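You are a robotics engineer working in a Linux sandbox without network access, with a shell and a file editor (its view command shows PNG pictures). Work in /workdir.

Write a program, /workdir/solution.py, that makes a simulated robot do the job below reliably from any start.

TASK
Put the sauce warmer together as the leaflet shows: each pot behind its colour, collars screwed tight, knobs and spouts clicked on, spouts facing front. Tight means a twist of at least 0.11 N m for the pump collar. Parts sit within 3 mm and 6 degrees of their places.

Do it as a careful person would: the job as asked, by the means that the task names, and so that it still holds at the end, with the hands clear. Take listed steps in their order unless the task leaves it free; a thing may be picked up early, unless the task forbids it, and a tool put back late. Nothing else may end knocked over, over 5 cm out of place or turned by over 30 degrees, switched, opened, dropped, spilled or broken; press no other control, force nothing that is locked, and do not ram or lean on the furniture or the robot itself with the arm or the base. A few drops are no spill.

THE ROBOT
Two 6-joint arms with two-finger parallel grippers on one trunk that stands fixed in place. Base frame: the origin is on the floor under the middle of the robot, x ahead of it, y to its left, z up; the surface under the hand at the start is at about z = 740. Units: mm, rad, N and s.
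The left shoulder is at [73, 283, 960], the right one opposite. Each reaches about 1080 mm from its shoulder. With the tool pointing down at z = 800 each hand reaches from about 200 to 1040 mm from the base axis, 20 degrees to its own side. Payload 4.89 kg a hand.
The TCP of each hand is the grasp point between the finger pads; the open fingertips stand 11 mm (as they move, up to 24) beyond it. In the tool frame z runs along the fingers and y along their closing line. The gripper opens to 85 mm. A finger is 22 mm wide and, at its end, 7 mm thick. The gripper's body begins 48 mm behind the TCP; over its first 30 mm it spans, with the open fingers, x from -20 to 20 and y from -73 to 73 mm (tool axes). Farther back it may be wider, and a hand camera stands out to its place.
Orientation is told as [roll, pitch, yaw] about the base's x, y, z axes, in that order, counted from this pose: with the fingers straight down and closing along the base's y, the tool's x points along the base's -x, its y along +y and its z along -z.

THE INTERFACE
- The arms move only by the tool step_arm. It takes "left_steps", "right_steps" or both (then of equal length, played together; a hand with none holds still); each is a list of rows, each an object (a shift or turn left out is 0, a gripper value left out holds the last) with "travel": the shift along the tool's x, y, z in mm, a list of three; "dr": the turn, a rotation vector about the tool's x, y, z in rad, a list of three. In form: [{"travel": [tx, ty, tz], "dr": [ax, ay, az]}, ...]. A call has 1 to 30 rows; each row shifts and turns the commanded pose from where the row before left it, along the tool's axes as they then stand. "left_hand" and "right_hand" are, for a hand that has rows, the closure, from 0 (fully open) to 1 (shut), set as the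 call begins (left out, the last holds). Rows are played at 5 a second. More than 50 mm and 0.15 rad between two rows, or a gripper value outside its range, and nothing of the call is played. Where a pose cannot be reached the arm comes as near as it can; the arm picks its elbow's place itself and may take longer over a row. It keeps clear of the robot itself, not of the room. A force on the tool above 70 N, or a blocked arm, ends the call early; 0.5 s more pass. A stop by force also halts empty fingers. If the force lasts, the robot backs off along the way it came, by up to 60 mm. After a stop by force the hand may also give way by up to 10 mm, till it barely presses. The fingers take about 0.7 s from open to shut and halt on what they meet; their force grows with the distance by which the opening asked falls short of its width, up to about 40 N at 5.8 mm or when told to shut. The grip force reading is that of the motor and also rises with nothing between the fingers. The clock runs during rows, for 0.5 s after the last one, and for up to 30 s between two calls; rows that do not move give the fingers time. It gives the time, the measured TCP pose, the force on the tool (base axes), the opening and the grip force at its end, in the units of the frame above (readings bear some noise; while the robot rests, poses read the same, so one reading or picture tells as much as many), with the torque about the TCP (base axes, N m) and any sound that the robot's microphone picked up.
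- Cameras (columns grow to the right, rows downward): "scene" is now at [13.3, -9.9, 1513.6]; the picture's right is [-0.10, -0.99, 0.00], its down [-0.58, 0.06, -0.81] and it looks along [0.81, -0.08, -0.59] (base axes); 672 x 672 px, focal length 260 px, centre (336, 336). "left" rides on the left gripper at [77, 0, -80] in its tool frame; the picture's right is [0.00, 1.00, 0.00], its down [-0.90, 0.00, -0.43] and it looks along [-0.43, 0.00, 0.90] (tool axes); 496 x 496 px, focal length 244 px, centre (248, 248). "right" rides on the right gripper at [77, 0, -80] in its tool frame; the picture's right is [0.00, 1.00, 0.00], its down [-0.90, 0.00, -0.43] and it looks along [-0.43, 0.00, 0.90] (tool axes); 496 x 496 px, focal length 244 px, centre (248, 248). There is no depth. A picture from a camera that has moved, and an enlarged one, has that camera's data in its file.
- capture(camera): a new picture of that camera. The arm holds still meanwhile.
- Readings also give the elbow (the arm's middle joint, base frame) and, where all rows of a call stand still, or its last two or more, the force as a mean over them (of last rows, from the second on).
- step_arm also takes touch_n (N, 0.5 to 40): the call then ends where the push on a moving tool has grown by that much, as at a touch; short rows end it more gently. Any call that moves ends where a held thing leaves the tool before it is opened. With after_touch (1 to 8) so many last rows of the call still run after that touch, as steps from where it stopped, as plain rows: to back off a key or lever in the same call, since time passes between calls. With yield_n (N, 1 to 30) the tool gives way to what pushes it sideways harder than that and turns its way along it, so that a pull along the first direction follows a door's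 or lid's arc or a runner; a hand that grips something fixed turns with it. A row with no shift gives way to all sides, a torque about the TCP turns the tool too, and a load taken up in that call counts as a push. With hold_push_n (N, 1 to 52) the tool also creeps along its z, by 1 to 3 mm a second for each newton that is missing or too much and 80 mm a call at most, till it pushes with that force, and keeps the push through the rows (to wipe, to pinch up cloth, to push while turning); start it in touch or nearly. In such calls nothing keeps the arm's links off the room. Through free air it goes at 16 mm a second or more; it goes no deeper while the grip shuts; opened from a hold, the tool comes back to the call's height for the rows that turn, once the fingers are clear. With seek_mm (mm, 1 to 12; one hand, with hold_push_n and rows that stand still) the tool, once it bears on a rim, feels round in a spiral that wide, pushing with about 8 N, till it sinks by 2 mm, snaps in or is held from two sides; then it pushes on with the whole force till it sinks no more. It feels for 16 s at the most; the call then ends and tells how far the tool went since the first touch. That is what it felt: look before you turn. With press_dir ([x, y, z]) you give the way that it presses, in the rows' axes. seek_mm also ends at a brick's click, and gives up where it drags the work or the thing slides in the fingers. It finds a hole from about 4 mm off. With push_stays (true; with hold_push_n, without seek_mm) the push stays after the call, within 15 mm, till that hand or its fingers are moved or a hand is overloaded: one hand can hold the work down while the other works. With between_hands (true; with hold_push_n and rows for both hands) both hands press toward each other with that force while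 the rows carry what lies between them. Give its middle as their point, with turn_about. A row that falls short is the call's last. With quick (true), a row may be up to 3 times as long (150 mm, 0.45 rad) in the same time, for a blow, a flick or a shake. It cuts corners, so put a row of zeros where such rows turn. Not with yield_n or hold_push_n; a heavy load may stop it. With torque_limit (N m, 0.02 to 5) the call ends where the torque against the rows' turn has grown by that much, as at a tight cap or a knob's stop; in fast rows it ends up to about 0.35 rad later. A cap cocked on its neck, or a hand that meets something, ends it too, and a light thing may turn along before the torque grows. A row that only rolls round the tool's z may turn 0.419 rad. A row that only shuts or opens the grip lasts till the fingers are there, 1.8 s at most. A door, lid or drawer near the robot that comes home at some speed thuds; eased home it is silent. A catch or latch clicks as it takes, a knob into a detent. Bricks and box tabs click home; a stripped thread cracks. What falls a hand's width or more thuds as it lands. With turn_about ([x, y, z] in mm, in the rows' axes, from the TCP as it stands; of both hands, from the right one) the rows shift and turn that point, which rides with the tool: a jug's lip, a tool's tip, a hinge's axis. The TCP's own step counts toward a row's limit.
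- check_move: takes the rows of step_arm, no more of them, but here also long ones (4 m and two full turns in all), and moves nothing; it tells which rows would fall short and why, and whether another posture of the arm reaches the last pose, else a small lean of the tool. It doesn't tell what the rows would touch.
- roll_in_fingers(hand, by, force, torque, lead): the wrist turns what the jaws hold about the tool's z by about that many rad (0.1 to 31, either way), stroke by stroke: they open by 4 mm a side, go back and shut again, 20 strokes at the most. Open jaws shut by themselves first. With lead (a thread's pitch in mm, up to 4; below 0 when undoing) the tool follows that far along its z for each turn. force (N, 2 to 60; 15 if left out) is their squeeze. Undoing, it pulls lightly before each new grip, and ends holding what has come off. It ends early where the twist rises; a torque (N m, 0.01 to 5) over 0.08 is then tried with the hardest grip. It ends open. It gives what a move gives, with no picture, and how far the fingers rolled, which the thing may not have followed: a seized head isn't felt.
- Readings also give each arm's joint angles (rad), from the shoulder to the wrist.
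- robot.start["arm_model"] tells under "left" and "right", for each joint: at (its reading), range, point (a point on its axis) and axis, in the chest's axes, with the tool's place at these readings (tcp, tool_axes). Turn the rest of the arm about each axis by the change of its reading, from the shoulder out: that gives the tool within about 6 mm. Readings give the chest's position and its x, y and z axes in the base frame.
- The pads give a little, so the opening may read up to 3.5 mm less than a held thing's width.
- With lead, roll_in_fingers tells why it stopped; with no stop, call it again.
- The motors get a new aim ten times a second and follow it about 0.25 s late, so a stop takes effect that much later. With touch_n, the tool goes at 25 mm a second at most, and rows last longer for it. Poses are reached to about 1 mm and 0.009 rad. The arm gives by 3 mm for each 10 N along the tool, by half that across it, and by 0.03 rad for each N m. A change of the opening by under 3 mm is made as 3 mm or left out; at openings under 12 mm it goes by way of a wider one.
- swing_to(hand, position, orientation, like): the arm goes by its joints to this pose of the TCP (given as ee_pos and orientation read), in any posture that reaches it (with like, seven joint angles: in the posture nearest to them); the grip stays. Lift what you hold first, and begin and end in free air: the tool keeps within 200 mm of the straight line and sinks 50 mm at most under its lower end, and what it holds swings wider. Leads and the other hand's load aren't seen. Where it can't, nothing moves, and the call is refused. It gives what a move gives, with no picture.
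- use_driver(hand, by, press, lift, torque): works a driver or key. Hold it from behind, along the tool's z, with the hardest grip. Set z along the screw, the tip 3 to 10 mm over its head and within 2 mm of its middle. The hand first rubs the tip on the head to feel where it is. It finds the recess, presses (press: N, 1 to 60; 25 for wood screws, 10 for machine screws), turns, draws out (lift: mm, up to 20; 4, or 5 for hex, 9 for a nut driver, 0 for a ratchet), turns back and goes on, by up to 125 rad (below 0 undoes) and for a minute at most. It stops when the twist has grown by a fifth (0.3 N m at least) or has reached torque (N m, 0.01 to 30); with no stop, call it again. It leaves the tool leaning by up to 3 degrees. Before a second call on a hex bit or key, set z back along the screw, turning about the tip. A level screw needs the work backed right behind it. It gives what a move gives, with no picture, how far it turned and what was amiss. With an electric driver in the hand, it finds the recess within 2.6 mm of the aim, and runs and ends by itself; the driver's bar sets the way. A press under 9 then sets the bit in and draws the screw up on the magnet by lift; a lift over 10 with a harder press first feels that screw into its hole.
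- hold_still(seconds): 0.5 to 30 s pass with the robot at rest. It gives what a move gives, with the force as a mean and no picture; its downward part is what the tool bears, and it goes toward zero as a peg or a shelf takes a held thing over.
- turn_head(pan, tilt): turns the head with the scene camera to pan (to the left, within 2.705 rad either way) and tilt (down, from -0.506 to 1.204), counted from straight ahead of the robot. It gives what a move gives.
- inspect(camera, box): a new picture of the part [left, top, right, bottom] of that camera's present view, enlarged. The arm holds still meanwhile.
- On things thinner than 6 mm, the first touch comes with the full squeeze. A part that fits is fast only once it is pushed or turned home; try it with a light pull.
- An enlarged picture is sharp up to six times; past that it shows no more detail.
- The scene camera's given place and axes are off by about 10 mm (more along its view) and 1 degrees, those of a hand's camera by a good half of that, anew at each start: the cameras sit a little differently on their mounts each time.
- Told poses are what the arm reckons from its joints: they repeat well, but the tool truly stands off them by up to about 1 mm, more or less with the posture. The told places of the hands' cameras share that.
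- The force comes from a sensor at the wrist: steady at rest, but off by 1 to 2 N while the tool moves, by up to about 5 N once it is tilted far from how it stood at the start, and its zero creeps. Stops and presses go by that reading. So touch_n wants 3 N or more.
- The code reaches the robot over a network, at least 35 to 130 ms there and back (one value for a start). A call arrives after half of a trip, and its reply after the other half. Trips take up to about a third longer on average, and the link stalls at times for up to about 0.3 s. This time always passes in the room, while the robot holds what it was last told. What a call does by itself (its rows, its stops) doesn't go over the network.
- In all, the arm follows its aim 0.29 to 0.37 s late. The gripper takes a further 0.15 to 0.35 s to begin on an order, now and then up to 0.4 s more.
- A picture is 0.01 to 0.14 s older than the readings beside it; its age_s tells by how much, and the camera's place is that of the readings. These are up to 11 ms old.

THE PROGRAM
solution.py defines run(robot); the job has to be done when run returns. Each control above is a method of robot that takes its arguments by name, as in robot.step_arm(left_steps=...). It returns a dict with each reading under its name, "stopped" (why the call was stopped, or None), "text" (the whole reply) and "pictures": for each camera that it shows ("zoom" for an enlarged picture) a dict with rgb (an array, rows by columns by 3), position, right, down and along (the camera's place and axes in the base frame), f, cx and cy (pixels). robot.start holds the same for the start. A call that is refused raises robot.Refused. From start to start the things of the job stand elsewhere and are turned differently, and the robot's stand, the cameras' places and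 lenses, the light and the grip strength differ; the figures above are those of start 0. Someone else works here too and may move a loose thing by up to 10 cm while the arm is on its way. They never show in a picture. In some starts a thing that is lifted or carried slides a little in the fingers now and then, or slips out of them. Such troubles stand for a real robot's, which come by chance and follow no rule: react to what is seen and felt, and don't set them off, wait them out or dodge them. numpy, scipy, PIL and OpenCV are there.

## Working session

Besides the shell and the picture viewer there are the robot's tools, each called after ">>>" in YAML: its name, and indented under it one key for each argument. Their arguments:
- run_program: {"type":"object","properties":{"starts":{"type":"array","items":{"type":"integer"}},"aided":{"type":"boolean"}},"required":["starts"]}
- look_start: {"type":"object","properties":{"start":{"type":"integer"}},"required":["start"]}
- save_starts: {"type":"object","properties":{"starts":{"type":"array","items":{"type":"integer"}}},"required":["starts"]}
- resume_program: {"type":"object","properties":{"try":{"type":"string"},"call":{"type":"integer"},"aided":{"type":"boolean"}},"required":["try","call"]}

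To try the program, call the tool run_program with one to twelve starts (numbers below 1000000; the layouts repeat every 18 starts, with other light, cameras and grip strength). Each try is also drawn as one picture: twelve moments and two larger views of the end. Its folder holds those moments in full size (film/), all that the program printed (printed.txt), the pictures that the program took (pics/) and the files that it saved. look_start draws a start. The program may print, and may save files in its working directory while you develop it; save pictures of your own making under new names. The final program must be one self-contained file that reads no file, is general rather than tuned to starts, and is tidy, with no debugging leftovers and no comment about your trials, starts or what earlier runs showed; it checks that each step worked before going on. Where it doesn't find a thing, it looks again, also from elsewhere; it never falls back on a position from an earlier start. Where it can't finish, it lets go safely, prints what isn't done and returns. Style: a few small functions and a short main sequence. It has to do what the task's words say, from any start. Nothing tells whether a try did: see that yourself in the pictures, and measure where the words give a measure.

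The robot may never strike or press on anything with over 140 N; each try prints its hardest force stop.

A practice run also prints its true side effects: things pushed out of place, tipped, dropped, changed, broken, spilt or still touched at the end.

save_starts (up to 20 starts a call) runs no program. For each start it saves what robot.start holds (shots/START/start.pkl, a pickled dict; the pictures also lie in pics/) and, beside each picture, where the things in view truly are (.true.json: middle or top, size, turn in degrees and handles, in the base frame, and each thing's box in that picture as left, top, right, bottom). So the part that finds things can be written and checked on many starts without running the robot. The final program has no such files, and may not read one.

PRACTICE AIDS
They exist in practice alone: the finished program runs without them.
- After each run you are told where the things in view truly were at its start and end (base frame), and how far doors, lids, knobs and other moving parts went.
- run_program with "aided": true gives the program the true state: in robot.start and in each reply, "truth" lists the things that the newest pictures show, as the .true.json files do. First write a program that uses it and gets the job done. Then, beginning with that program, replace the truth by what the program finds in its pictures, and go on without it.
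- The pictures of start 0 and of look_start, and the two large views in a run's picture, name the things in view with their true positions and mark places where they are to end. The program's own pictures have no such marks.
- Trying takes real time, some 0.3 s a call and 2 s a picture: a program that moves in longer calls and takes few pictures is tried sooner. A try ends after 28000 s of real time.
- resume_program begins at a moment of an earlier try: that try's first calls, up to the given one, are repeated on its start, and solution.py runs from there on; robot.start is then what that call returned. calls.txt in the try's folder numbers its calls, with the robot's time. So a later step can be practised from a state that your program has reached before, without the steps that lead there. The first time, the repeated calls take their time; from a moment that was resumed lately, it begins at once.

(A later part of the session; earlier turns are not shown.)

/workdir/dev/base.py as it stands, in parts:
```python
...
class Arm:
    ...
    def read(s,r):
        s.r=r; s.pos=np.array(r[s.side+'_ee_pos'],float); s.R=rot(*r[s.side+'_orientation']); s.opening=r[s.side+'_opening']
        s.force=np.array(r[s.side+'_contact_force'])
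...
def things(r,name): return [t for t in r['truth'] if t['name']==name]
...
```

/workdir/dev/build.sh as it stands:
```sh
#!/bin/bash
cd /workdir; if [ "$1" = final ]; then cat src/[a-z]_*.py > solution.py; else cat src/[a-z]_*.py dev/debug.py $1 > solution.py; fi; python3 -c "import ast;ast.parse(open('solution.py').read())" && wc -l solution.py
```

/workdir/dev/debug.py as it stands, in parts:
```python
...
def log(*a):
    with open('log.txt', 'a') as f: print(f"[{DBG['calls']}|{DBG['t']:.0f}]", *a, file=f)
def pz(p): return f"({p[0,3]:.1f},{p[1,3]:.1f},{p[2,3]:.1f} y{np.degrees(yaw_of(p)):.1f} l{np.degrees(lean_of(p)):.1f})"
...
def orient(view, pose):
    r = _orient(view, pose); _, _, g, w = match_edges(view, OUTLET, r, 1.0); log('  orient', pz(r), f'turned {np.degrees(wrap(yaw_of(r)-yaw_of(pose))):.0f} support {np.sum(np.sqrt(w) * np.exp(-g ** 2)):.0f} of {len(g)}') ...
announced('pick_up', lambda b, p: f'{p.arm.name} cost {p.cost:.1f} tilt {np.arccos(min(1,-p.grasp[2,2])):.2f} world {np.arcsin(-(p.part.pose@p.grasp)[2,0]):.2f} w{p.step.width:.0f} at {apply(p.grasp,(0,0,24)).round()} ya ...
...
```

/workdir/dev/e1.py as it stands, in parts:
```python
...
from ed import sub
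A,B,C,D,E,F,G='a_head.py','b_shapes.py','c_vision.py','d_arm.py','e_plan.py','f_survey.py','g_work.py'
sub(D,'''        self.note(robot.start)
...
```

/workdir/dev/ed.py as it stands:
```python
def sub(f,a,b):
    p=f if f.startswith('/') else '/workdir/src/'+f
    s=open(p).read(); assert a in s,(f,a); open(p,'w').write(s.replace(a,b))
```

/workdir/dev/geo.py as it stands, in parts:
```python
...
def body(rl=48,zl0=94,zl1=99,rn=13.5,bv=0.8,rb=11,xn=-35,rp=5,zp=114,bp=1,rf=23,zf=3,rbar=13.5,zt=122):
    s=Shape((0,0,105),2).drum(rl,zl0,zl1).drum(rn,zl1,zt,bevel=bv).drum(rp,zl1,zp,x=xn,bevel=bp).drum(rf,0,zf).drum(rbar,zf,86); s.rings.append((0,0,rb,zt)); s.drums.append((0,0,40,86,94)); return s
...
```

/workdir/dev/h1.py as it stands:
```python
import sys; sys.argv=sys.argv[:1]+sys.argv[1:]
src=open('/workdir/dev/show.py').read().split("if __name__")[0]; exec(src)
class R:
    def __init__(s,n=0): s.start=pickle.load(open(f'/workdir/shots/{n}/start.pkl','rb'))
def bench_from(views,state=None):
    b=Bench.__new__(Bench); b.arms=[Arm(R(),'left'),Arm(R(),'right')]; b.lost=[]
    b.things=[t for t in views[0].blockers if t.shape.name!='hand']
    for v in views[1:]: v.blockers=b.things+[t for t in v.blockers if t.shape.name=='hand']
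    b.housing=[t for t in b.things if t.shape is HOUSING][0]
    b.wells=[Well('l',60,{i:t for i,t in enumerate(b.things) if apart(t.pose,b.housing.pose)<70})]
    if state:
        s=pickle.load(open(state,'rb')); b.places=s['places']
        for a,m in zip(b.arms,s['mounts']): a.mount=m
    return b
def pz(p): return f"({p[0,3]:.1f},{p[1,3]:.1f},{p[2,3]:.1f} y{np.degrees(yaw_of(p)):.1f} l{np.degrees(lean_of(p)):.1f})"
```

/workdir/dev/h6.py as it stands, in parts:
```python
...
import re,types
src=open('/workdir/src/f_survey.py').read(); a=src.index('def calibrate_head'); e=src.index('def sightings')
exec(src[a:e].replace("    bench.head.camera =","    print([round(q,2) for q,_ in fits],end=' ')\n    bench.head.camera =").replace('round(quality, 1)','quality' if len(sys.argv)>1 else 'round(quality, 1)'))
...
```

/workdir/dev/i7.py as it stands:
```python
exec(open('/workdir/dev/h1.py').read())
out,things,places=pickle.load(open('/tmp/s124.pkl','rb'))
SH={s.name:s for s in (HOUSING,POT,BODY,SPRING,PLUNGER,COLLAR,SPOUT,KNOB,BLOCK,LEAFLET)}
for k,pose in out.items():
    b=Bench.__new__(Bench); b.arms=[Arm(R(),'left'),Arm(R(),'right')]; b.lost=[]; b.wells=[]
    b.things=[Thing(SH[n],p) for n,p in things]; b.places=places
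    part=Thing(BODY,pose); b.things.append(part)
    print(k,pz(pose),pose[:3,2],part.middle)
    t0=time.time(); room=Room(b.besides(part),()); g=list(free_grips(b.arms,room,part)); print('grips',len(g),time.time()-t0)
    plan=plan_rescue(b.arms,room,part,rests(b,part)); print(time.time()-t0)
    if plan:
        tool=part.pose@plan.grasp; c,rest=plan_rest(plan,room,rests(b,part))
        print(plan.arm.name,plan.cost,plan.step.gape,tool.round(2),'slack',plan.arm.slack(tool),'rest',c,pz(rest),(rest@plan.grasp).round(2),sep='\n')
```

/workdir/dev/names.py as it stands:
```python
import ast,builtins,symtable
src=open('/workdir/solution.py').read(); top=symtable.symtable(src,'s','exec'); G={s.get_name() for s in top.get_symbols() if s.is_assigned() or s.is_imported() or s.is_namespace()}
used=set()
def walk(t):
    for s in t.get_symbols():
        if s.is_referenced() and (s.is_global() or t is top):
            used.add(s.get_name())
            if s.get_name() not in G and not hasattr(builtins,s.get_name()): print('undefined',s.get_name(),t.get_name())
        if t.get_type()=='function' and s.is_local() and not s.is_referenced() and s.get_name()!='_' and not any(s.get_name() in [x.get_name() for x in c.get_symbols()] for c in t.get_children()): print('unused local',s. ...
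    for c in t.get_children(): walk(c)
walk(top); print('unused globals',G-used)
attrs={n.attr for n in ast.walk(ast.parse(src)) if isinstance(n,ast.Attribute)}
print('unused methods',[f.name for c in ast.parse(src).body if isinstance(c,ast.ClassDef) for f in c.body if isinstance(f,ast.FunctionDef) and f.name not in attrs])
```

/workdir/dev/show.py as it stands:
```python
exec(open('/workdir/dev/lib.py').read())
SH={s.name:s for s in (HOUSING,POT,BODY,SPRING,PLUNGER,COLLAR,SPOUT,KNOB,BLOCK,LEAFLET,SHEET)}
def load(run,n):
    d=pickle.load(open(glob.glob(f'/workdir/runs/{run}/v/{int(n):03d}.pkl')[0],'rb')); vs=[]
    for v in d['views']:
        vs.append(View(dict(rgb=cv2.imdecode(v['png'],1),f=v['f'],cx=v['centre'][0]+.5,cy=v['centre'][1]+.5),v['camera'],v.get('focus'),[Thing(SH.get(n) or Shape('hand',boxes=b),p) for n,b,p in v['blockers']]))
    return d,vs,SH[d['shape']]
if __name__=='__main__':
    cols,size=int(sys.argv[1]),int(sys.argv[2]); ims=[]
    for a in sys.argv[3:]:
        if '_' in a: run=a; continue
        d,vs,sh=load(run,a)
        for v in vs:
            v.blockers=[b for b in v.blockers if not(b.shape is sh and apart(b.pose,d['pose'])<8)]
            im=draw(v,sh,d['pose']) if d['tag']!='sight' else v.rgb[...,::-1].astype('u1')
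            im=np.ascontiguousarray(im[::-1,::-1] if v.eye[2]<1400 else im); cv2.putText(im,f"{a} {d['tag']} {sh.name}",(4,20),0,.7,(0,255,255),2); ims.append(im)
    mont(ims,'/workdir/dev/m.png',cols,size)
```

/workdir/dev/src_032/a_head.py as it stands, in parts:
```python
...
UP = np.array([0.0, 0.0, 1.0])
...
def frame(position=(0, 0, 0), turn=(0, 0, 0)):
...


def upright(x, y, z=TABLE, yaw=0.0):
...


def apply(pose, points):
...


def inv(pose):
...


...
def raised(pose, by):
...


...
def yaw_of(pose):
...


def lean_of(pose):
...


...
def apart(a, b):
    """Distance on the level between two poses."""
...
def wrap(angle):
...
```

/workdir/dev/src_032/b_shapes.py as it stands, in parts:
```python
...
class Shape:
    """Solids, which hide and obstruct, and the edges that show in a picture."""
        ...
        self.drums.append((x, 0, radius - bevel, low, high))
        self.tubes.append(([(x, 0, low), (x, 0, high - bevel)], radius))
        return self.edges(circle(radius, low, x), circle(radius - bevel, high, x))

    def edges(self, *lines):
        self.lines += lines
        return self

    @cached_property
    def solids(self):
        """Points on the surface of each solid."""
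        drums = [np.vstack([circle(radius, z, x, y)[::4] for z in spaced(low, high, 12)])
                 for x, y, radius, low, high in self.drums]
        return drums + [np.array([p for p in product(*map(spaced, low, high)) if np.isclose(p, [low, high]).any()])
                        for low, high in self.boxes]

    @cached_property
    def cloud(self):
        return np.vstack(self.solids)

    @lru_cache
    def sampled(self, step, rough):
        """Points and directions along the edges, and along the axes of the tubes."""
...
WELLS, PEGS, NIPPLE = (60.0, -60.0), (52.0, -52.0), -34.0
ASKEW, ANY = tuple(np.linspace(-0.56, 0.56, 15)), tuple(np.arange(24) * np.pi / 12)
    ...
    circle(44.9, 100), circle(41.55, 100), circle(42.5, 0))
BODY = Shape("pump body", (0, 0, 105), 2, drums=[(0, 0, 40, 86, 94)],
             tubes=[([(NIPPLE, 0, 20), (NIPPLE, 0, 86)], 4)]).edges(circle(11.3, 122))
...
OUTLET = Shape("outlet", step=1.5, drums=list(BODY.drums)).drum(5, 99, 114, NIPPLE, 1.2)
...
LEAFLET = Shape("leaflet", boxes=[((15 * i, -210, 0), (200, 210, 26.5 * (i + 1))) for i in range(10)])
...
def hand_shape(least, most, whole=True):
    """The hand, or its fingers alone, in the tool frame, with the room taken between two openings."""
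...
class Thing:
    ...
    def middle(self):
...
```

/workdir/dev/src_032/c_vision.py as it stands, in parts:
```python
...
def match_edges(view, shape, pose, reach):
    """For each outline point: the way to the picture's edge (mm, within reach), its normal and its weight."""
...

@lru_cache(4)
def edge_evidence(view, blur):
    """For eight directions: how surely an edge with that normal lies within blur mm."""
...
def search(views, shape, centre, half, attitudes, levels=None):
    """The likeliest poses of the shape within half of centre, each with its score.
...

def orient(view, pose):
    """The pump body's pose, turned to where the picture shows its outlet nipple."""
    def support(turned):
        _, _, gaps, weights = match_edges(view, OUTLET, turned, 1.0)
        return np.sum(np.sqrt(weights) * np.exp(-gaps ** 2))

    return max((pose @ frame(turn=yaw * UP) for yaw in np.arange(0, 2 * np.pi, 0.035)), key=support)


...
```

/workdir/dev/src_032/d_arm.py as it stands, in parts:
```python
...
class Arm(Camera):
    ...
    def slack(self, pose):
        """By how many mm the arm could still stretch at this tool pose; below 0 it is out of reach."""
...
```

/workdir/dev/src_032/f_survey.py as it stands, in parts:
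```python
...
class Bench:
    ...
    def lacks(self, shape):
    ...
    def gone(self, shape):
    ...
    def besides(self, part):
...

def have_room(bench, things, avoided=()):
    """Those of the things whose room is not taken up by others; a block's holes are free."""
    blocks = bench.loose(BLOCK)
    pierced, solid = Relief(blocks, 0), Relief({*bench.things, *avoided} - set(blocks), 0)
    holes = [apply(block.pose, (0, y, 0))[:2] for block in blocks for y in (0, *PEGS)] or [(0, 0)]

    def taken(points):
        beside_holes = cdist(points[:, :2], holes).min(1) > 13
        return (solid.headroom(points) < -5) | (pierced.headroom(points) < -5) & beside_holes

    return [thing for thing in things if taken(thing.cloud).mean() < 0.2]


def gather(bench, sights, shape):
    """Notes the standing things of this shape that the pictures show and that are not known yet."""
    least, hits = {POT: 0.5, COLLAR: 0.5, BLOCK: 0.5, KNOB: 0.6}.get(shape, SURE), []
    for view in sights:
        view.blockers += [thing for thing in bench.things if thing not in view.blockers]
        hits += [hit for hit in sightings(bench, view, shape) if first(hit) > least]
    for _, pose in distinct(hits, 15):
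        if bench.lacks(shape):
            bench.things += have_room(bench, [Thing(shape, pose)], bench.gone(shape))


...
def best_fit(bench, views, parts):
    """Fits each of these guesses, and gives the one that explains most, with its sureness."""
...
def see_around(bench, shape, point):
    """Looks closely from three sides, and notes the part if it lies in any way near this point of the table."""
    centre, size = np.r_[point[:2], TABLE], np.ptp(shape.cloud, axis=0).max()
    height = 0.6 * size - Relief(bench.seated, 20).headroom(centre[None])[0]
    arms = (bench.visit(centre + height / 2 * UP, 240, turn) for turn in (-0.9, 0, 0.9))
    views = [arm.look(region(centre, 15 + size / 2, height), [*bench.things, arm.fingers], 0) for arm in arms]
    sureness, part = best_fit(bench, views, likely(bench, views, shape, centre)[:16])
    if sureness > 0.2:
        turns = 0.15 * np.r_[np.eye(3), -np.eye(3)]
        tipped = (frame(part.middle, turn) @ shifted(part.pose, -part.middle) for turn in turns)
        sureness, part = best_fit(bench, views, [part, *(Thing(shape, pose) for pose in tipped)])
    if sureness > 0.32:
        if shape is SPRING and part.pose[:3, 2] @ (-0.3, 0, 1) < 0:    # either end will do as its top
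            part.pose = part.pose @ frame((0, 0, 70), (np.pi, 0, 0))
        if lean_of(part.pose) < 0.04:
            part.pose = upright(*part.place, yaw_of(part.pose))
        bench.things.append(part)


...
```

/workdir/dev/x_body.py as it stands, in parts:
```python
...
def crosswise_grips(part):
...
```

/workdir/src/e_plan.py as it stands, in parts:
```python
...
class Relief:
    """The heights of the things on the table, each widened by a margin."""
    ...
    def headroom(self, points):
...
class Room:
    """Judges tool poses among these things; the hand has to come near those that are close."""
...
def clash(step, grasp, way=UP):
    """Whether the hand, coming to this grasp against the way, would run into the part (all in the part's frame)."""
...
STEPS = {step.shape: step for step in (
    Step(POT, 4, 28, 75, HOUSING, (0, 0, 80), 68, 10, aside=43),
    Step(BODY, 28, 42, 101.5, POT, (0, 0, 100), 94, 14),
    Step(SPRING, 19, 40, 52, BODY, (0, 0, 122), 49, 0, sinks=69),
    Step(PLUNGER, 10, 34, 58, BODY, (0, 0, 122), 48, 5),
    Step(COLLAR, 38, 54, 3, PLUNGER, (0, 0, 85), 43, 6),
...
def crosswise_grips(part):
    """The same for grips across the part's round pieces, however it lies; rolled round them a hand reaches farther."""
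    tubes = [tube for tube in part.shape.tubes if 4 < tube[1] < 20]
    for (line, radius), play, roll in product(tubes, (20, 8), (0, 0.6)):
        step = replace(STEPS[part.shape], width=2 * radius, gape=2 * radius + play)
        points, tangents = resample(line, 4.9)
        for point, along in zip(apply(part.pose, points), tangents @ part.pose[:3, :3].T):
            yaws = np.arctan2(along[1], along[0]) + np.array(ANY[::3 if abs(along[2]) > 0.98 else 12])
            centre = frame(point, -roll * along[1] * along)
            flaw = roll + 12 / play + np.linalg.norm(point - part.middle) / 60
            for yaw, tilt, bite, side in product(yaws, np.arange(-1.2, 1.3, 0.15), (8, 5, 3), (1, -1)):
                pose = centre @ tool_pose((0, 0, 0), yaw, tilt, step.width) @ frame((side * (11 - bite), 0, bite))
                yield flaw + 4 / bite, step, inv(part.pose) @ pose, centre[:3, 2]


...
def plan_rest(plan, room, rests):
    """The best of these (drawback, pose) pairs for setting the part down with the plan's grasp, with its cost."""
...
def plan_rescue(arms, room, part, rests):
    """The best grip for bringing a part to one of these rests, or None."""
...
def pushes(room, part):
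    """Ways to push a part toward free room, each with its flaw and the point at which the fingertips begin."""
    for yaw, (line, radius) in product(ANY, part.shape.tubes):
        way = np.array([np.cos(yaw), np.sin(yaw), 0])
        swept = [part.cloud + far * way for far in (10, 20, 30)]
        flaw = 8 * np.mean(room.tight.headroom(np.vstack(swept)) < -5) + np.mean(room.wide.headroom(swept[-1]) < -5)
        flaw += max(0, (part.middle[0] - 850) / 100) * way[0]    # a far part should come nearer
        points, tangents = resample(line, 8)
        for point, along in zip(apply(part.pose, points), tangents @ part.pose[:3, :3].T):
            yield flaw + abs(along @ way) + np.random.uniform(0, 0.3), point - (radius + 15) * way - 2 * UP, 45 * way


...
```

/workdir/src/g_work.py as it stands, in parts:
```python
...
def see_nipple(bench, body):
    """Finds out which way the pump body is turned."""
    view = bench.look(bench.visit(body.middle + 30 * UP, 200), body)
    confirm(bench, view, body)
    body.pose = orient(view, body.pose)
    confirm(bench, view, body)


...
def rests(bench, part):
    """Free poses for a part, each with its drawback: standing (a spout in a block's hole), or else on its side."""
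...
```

View /workdir/dev/m.png

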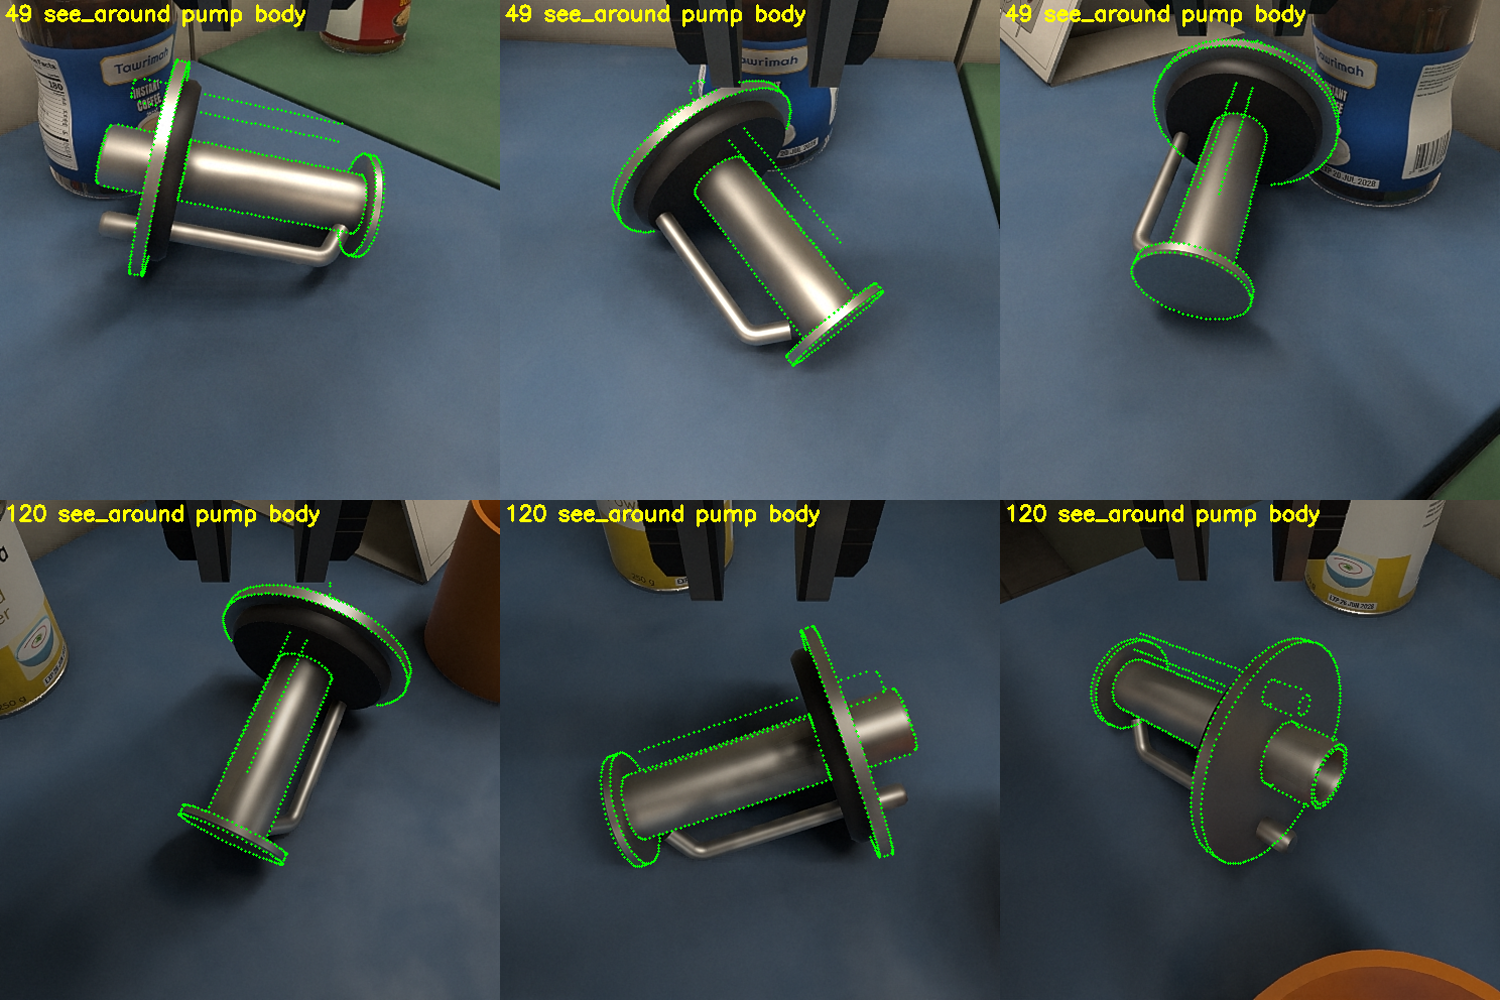

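```bash
cd /workdir; cat > /tmp/e4.py <<'EOF'
exec(open('/workdir/dev/ed.py').read())
sub('b_shapes.py','''BODY = Shape("pump body", (0, 0, 105), 2, drums=[(0, 0, 40, 86, 94)],''','''BODY = Shape("pump body", (0, 0, 105), 2, drums=[(0, 0, 40, 86, 94), (NIPPLE, 0, 4, 20, 86)],''')
sub('b_shapes.py','''    @lru_cache
    def sampled(''','''    @cached_property
    def handles(self):
        """The tubes that begin on its axis; the others may be elsewhere once it has rolled."""
        return [(line, radius) for line, radius in self.tubes if line[0][0] == 0]

    @lru_cache
    def sampled(''')
sub('e_plan.py','''for tube in part.shape.tubes if 4 < tube[1] < 20]''','''for tube in part.shape.handles if tube[1] < 20]''')
sub('e_plan.py','''product(ANY, part.shape.tubes)''','''product(ANY, part.shape.handles)''')
sub('c_vision.py','''def orient(view, pose):
    """The pump body's pose, turned to where the picture shows its outlet nipple."""
    def support(turned):
        _, _, gaps, weights = match_edges(view, OUTLET, turned, 1.0)
        return np.sum(np.sqrt(weights) * np.exp(-gaps ** 2))

    return max((pose @ frame(turn=yaw * UP) for yaw in np.arange(0, 2 * np.pi, 0.035)), key=support)
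''','''def orient(views, pose):
    """The pump body's pose, turned to where the pictures show its outlet nipple."""
    def merit(turned):
        matches = [match_edges(view, OUTLET, turned, 1.0)[2:] for view in views]
        return sum(np.sum(np.sqrt(weights) * np.exp(-gaps ** 2) - 0.2) for gaps, weights in matches)

    return max((pose @ frame(turn=yaw * UP) for yaw in np.arange(0, 2 * np.pi, 0.035)), key=merit)
''')
sub('g_work.py','orient(view, body.pose)','orient([view], body.pose)')
sub('f_survey.py','''    if sureness > 0.2:
        turns''','''    if sureness > 0.2:
        if shape is BODY:
            part.pose = orient(views, part.pose)
        turns''')
sub('f_survey.py','''def have_room(bench, things, avoided=()):''','''def have_room(bench, things):''')
sub('f_survey.py','''Relief({*bench.things, *avoided} - set(blocks), 0)''','''Relief(set(bench.things) - set(blocks), 0)''')
sub('f_survey.py','''    """Notes the standing things of this shape that the pictures show and that are not known yet."""''','''    """Notes new standing things of this shape in the pictures; where one was lost, it takes a closer look than this."""''')
sub('f_survey.py','''        if bench.lacks(shape):
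            bench.things += have_room(bench, [Thing(shape, pose)], bench.gone(shape))''','''        if bench.lacks(shape) and all(apart(pose, lost.pose) > 25 for lost in bench.gone(shape)):
            bench.things += have_room(bench, [Thing(shape, pose)])''')
EOF
python3 /tmp/e4.py; sed -i 's/^def orient(view, pose):$/def orient(views, pose):/; s/    r = _orient(view, pose); _, _, g, w = match_edges(view, OUTLET/    r = _orient(views, pose); _, _, g, w = match_edges(views[0], OUTLET/' dev/debug.py; dev/build.sh; awk 'length>120{print FILENAME": "FNR}' src/*.py
cat > dev/i10.py <<'EOF'
exec(open('/workdir/dev/h1.py').read())
print([ (s.name,[r for _,r in s.handles]) for s in STEPS])
for run,n,want in (('035_start5',49,202),('035_start5',87,228),('035_start5',120,145),('035_start2',94,137.5),('035_start16',49,None),('035_start16',161,None),('035_start5',153,None),('035_start2',145,None),('035_start14',116,None),('035_start2',147,'false'),('035_start2',96,'false')):
    d,vs,sh=load(run,n); pose=d['pose']
    for v in vs: v.blockers=[b for b in v.blockers if not(b.shape is sh and apart(b.pose,pose)<8)]
    b=bench_from(vs); t0=time.time()
    s0,part=best_fit(b,vs,[Thing(BODY,pose)]); p=orient(vs,part.pose); turn=np.degrees(yaw_of(inv(pose)@p))%360
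    part.pose=p; s1,part=best_fit(b,vs,[part])
    print(run,n,want,f'{turn:.0f} sure {s0:.2f} -> {s1:.2f}',(-p[:3,0]).round(1),f'{time.time()-t0:.1f}s')
    if want!='false' and n in (49,161,116,145):
        mid=[t.middle[:2]+(25,0) for t in b.things if t.shape is not LEAFLET]; b.places=[upright(*(a+c)/2) for a,c in combinations_with_replacement(mid,2)]
        b.things.append(part); room=Room(b.besides(part),()); plan=plan_rescue(b.arms,room,part,rests(b,part))
        if plan:
            c,rest=plan_rest(plan,room,rests(b,part)); print('    ',plan.arm.name,f'{plan.cost:.1f} w{plan.step.width} g{plan.step.gape}',apply(plan.grasp,(0,0,24)).round(),'way',plan.way.round(1),'rest',round(c,1),pz(rest),f'{time.time()-t0:.0f}s')
        else: print('     no plan')
EOF
OMP_NUM_THREADS=1 python3 dev/i10.py
```

```text
1754 solution.py
[('pot', [44.9]), ('pump body', [24, 14, 48, 14]), ('spring', [9.4]), ('plunger', [9.85, 5]), ('collar', [19.1]), ('spout', [4.4, 8.95]), ('knob', [10.85, 17])]
035_start5 49 202 201 sure 0.50 -> 0.60 [ 0.6 -0.2 -0.8] 2.2s
     no plan
035_start5 87 228 32 sure 0.47 -> 0.51 [-0.4  0.2  0.9] 1.8s
035_start5 120 145 144 sure 0.47 -> 0.56 [-0.5 -0.4 -0.8] 1.8s
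035_start2 94 137.5 136 sure 0.53 -> 0.65 [ 0.4  0.5 -0.8] 1.6s
035_start16 49 None 247 sure 0.54 -> 0.62 [-0.6  0.8 -0.3] 1.6s
     no plan
035_start16 161 None 233 sure 0.53 -> 0.61 [-0.7 -0.1 -0.7] 1.8s
     no plan
035_start5 153 None 140 sure 0.50 -> 0.62 [-0.6 -0.1 -0.8] 1.7s
035_start2 145 None 18 sure 0.56 -> 0.52 [ 0.1 -0.2  1. ] 1.6s
     no plan
035_start14 116 None 6 sure 0.44 -> 0.45 [-0.7  0.5  0.5] 1.2s
     no plan
035_start2 147 false 0 sure 0.15 -> 0.15 [ 0.8 -0.1  0.5] 1.3s
035_start2 96 false 2 sure 0.15 -> 0.15 [ 0.7 -0.5  0.5] 1.3s
```

```bash
cd /workdir; sed -i 's/np.exp(-gaps \*\* 2) - 0.2) for/np.exp(-gaps ** 2) - 0.3) for/' src/c_vision.py; dev/build.sh; cat > dev/i11.py <<'EOF'
exec(open('/workdir/dev/h1.py').read())
from collections import Counter
d,vs,sh=load('035_start5',49); pose=d['pose']; b=bench_from(vs); print([(t.shape.name,pz(t.pose)) for t in b.things])
part=Thing(BODY,orient(vs,pose)); b.things.append(part)
room=Room(b.besides(part),()); arm=b.arms[0]; C=Counter()
for flaw,step,grasp,way in list(crosswise_grips(part))[::3]:
    p=part.pose@grasp; hand=hand_shape(step.gape,step.gape)
    tilt=np.pi-lean_of(p)
    if tilt>1.25: C['tilt']+=1; continue
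    s=min(arm.slack(p),arm.slack(raised(p,135))); h=room.tight.headroom(apply(p,hand.cloud)).min()
    cl=clash(step,grasp,way@part.pose[:3,:3]) if h>=0 else None
    C[(abs(p[2,1])>0.1,s>=0,h>=0,cl)]+=1
for k in C: print(k,C[k])
EOF
OMP_NUM_THREADS=1 python3 dev/i11.py; cat dev/lib.py | head -20
```

```text
1754 solution.py
[('housing', '(822.2,73.9,740.0 y6.3 l0.0)'), ('leaflet', '(952.4,62.8,740.0 y0.5 l0.0)'), ('pot', '(882.0,337.8,739.8 y-0.0 l0.1)'), ('pot', '(834.3,-162.9,739.7 y0.1 l0.0)'), ('pump body', '(977.4,-290.5,740.0 y-0.8 l0.1)'), ('draining block', '(775.8,388.1,740.0 y2.1 l0.0)'), ('draining block', '(724.9,-200.3,740.0 y-3.3 l0.0)'), ('collar', '(698.3,19.0,740.0 y-0.1 l0.0)'), ('collar', '(673.5,102.1,740.0 y-0.2 l0.0)'), ('knob', '(692.3,-79.1,739.9 y-0.3 l0.1)'), ('knob', '(627.3,213.4,739.9 y0.1 l0.1)'), ('plunger', '(725.0,-200.3,744.0 y-3.2 l0.0)'), ('plunger', '(775.9,388.1,744.0 y2.1 l0.0)'), ('spout', '(774.0,440.0,764.0 y1.8 l0.0)'), ('spout', '(722.1,-252.2,764.0 y-3.2 l0.0)'), ('spring', '(640.2,46.6,740.0 y-0.0 l0.1)'), ('spring', '(779.7,-273.6,740.0 y-0.0 l0.1)')]
(np.False_, np.True_, np.False_, None) 796
(np.False_, np.True_, np.True_, np.True_) 918
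(np.False_, np.False_, np.True_, np.True_) 236
(np.False_, np.False_, np.False_, None) 120
(np.False_, np.True_, np.True_, np.False_) 588
(np.False_, np.False_, np.True_, np.False_) 62
(np.True_, np.True_, np.False_, None) 1153
(np.True_, np.True_, np.True_, np.True_) 819
tilt 160
(np.True_, np.True_, np.True_, np.False_) 588
import sys,pickle,time,glob,json
exec(''.join(open(f).read() for f in sorted(glob.glob('/workdir/src/[a-z]_*.py'))))
sys.path.insert(0,'/workdir/dev'); from mont import mont
np.set_printoptions(precision=1,suppress=True,linewidth=200)
def draw(v,shape,pose,col=(0,255,0),im=None,k=1):
    if im is None: im=cv2.resize(v.rgb[...,::-1].astype('u1'),None,fx=k,fy=k,interpolation=cv2.INTER_CUBIC)
    P=visible_edges(v,shape,pose)[0]
    for u in v.project(P): cv2.circle(im,tuple(np.round((u+.5)*k-.5).astype(int)),1,col,-1)
    return im
```

```bash
cd /workdir; cat > dev/i11.py <<'EOF'
exec(open('/workdir/dev/h1.py').read())
d,vs,sh=load('035_start5',49); pose=d['pose']; b=bench_from(vs)
mid=[t.middle[:2]+(25,0) for t in b.things if t.shape is not LEAFLET]; b.places=[upright(*(a+c)/2) for a,c in combinations_with_replacement(mid,2)]
part=Thing(BODY,orient(vs,pose)); b.things.append(part)
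room=Room(b.besides(part),()); R_=rests(b,part); print(len(b.places),len(R_),sorted({tuple(r[1][:2,3].round()) for r in R_ if r[0]<5}))
EOF
OMP_NUM_THREADS=1 python3 dev/i11.py
```

```text
136 0 []
```

```bash
cd /workdir; sed -i 's/if t.shape is not LEAFLET\]; b.places/if t.shape is not LEAFLET]+[part.middle[:2]]; b.things=[t for t in b.things if t.shape is not POT]; b.places/' dev/i10.py; OMP_NUM_THREADS=1 python3 dev/i10.py & OMP_NUM_THREADS=1 python3 dev/i7.py | grep -v "^ \[\|^\[" | tr '\n' ' ' > /tmp/i7.txt; wait; cat /tmp/i7.txt
```

```text
[('pot', [44.9]), ('pump body', [24, 14, 48, 14]), ('spring', [9.4]), ('plunger', [9.85, 5]), ('collar', [19.1]), ('spout', [4.4, 8.95]), ('knob', [10.85, 17])]
035_start5 49 202 201 sure 0.50 -> 0.60 [ 0.6 -0.2 -0.8] 2.2s
     left 2.5 w28 g48 [ -6.   4. 107.] way [0. 0. 1.] rest 2.1 (857.1,-135.7,740.0 y180.0 l0.0) 31s
035_start5 87 228 227 sure 0.47 -> 0.59 [ 0.6 -0.1 -0.8] 1.7s
035_start5 120 145 144 sure 0.47 -> 0.56 [-0.5 -0.4 -0.8] 1.7s
035_start2 94 137.5 136 sure 0.53 -> 0.65 [ 0.4  0.5 -0.8] 1.6s
035_start16 49 None 247 sure 0.54 -> 0.62 [-0.6  0.8 -0.3] 1.4s
     right 2.1 w28 g48 [-1.  2. 66.] way [0. 0. 1.] rest 9.0 (822.4,-140.0,788.0 y170.9 l90.0) 14s
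035_start16 161 None 233 sure 0.53 -> 0.61 [-0.7 -0.1 -0.7] 1.6s
     right 1.7 w28 g48 [-5.  5. 47.] way [0. 0. 1.] rest 3.4 (848.0,-201.0,740.0 y-30.0 l0.0) 22s
035_start5 153 None 140 sure 0.50 -> 0.62 [-0.6 -0.1 -0.8] 1.6s
035_start2 145 None 18 sure 0.56 -> 0.52 [ 0.1 -0.2  1. ] 1.5s
     right 1.8 w28 g48 [ 9.  0. 47.] way [0. 0. 1.] rest 3.3 (878.2,-164.0,740.0 y90.0 l0.0) 27s
035_start14 116 None 0 sure 0.44 -> 0.44 [-0.8  0.4  0.5] 1.2s
     right 1.8 w28 g48 [ 8. -2. 67.] way [0. 0. 1.] rest 9.8 (889.1,-166.0,787.9 y-80.9 l90.0) 12s
035_start2 147 false 0 sure 0.15 -> 0.15 [ 0.8 -0.1  0.5] 1.3s
035_start2 96 false 2 sure 0.15 -> 0.15 [ 0.7 -0.5  0.5] 1.3s
181 (1070.6,425.0,763.2 y96.5 l76.2) [-0.   1.   0.2] [1070.6  485.4  790.5] grips 40 9.83686351776123 19.467895030975342 left 4.074034849208843 48 slack 12.418303628923582 rest 3.3120179441214064 (917.8,-120.0,740.0 y30.0 l0.0) 195 (1066.4,424.8,761.3 y97.7 l76.7) [-0.   1.   0.2] [1067.6  485.4  788.1] grips 40 10.093500852584839 20.067775011062622 left 3.9873022075853926 48 slack 14.787636967305048 rest 3.3115013603200665 (917.8,-120.0,740.0 y30.0 l0.0) 
```

```bash
cd /workdir; dev/build.sh final; python3 dev/names.py | grep -v "^unused local"; awk 'length>120{print FILENAME": "FNR}' solution.py; diff <(cat dev/src_032/[a-z]_*.py) solution.py; rm -rf dev/src_036; cp -r src dev/src_036; md5sum solution.py
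```

```text
1630 solution.py
unused globals {'run'}
unused methods []
126a127,131
>     @cached_property
>     def handles(self):
>         """The tubes that begin on its axis; the others may be elsewhere once it has rolled."""
>         return [(line, radius) for line, radius in self.tubes if line[0][0] == 0]
> 
185c190
< BODY = Shape("pump body", (0, 0, 105), 2, drums=[(0, 0, 40, 86, 94)],
---
> BODY = Shape("pump body", (0, 0, 105), 2, drums=[(0, 0, 40, 86, 94), (NIPPLE, 0, 4, 20, 86)],
454,458c459,463
< def orient(view, pose):
<     """The pump body's pose, turned to where the picture shows its outlet nipple."""
<     def support(turned):
<         _, _, gaps, weights = match_edges(view, OUTLET, turned, 1.0)
<         return np.sum(np.sqrt(weights) * np.exp(-gaps ** 2))
---
> def orient(views, pose):
>     """The pump body's pose, turned to where the pictures show its outlet nipple."""
>     def merit(turned):
>         matches = [match_edges(view, OUTLET, turned, 1.0)[2:] for view in views]
>         return sum(np.sum(np.sqrt(weights) * np.exp(-gaps ** 2) - 0.3) for gaps, weights in matches)
460c465
<     return max((pose @ frame(turn=yaw * UP) for yaw in np.arange(0, 2 * np.pi, 0.035)), key=support)
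---
>     return max((pose @ frame(turn=yaw * UP) for yaw in np.arange(0, 2 * np.pi, 0.035)), key=merit)
791,792c796,798
<     """The same for grips across the round pieces of a part, however it lies."""
<     for (line, radius), play in product((tube for tube in part.shape.tubes if 4 < tube[1] < 20), (20, 8)):
---
>     """The same for grips across the part's round pieces, however it lies; rolled round them a hand reaches farther."""
>     tubes = [tube for tube in part.shape.handles if tube[1] < 20]
>     for (line, radius), play, roll in product(tubes, (20, 8), (0, 0.6)):
796a803,804
>             centre = frame(point, -roll * along[1] * along)
>             flaw = roll + 12 / play + np.linalg.norm(point - part.middle) / 60
798,799c806,807
<                 pose = tool_pose(point, yaw, tilt, step.width) @ frame((side * (11 - bite), 0, bite))
<                 yield 4 / bite + 12 / play + np.linalg.norm(point - part.middle) / 60, step, inv(part.pose) @ pose, UP
---
>                 pose = centre @ tool_pose((0, 0, 0), yaw, tilt, step.width) @ frame((side * (11 - bite), 0, bite))
>                 yield flaw + 4 / bite, step, inv(part.pose) @ pose, centre[:3, 2]
830c838
<     for yaw, (line, radius) in product(ANY, part.shape.tubes):
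---
>     for yaw, (line, radius) in product(ANY, part.shape.handles):
1048c1056
< def have_room(bench, things, avoided=()):
---
> def have_room(bench, things):
1051c1059
<     pierced, solid = Relief(blocks, 0), Relief({*bench.things, *avoided} - set(blocks), 0)
---
>     pierced, solid = Relief(blocks, 0), Relief(set(bench.things) - set(blocks), 0)
1062c1070
<     """Notes the standing things of this shape that the pictures show and that are not known yet."""
---
>     """Notes new standing things of this shape in the pictures; where one was lost, it takes a closer look than this."""
1068,1069c1076,1077
<         if bench.lacks(shape):
<             bench.things += have_room(bench, [Thing(shape, pose)], bench.gone(shape))
---
>         if bench.lacks(shape) and all(apart(pose, lost.pose) > 25 for lost in bench.gone(shape)):
>             bench.things += have_room(bench, [Thing(shape, pose)])
1102a1111,1112
>         if shape is BODY:
>             part.pose = orient(views, part.pose)
1229c1239
<     body.pose = orient(view, body.pose)
---
>     body.pose = orient([view], body.pose)
1257a1268,1274
> def withdrawn(plan, way):
>     """The tool pose of the plan's grip, drawn back along the way until the fingertips are past the whole part."""
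>     tool = plan.part.pose @ plan.grasp
>     fingertips = apply(tool, [(x, 0, fingertip(plan.step.width)) for x in (-11, 11)])
>     return shifted(tool, ((plan.part.cloud @ way).max() - (fingertips @ way).min() + 14) * way)
> 
> 
1260,1261d1276
<     fingertips = apply(part.pose @ plan.grasp, [(x, 0, fingertip(plan.step.width)) for x in (-11, 11)])
<     clear = (part.cloud @ plan.way).max() - (fingertips @ plan.way).min() + 14
1263c1278
<     bench.travel(arm, raised(shifted(part.pose @ plan.grasp, clear * plan.way), 60))
---
>     bench.travel(arm, raised(withdrawn(plan, plan.way), 60))
1266c1281
<         arm.go(shifted(part.pose @ plan.grasp, clear * plan.way), stride=25)
---
>         arm.go(withdrawn(plan, plan.way), stride=25)
1315c1330,1331
<     arm.go(raised(arm.pose, 50) if plan.step is STEPS[part.shape] else arm.pose @ frame((0, 0, -45)), stride=15)
---
>     plan.grasp = inv(arm.hold)
>     arm.go(raised(arm.pose, 50) if plan.step is STEPS[part.shape] else withdrawn(plan, -arm.pose[:3, 2]), stride=15)
f84d15c0f1f4606efbfad7be816dc5b5  solution.py
```

```bash
cd /workdir; cat > dev/i12.py <<'EOF'
exec(open('/workdir/dev/h1.py').read())
import re
k=int(sys.argv[1]); items=[]
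for f in sorted(glob.glob('/workdir/runs/03[012]*/log.txt')):
    L=[l for l in open(f) if '   . ' not in l]
    for a,b_ in zip(L,L[1:]):
        if '  orient' in a and 'refit pump body' in b_: items.append((int(re.search(r'support (\d+)',a)[1]),f.split('/')[-2],int(b_.split('pump body')[1].split()[0])))
items.sort(); print(len(items))
for s,run,n in (items[:30]+items[30::8])[k::2]:
    try: d,vs,sh=load(run,n)
    except Exception: continue
    for v in vs: v.blockers=[b for b in v.blockers if not(b.shape is sh and apart(b.pose,d['pose'])<8)]
    p=orient(vs,d['guess']@frame(turn=1.0*UP)); print(f"{s}:{np.degrees(wrap(yaw_of(p)-yaw_of(d['guess']))):.0f}",end=' ')
EOF
OMP_NUM_THREADS=1 python3 dev/i12.py 0 > /tmp/a.txt & OMP_NUM_THREADS=1 python3 dev/i12.py 1; wait; cat /tmp/a.txt
```

```text
192
24:0 25:0 27:0 27:0 29:0 29:0 31:0 32:0 32:0 32:0 32:0 33:0 33:0 34:0 34:0 36:0 37:0 38:0 39:0 39:0 39:0 40:0 40:0 41:0 41:0 192
20:0 25:0 25:0 27:0 27:0 29:0 30:0 32:0 32:0 32:0 32:0 32:0 33:-2 33:0 34:0 34:0 37:0 37:0 38:0 39:0 39:0 40:0 40:0 41:0 41:0 42:0 
```

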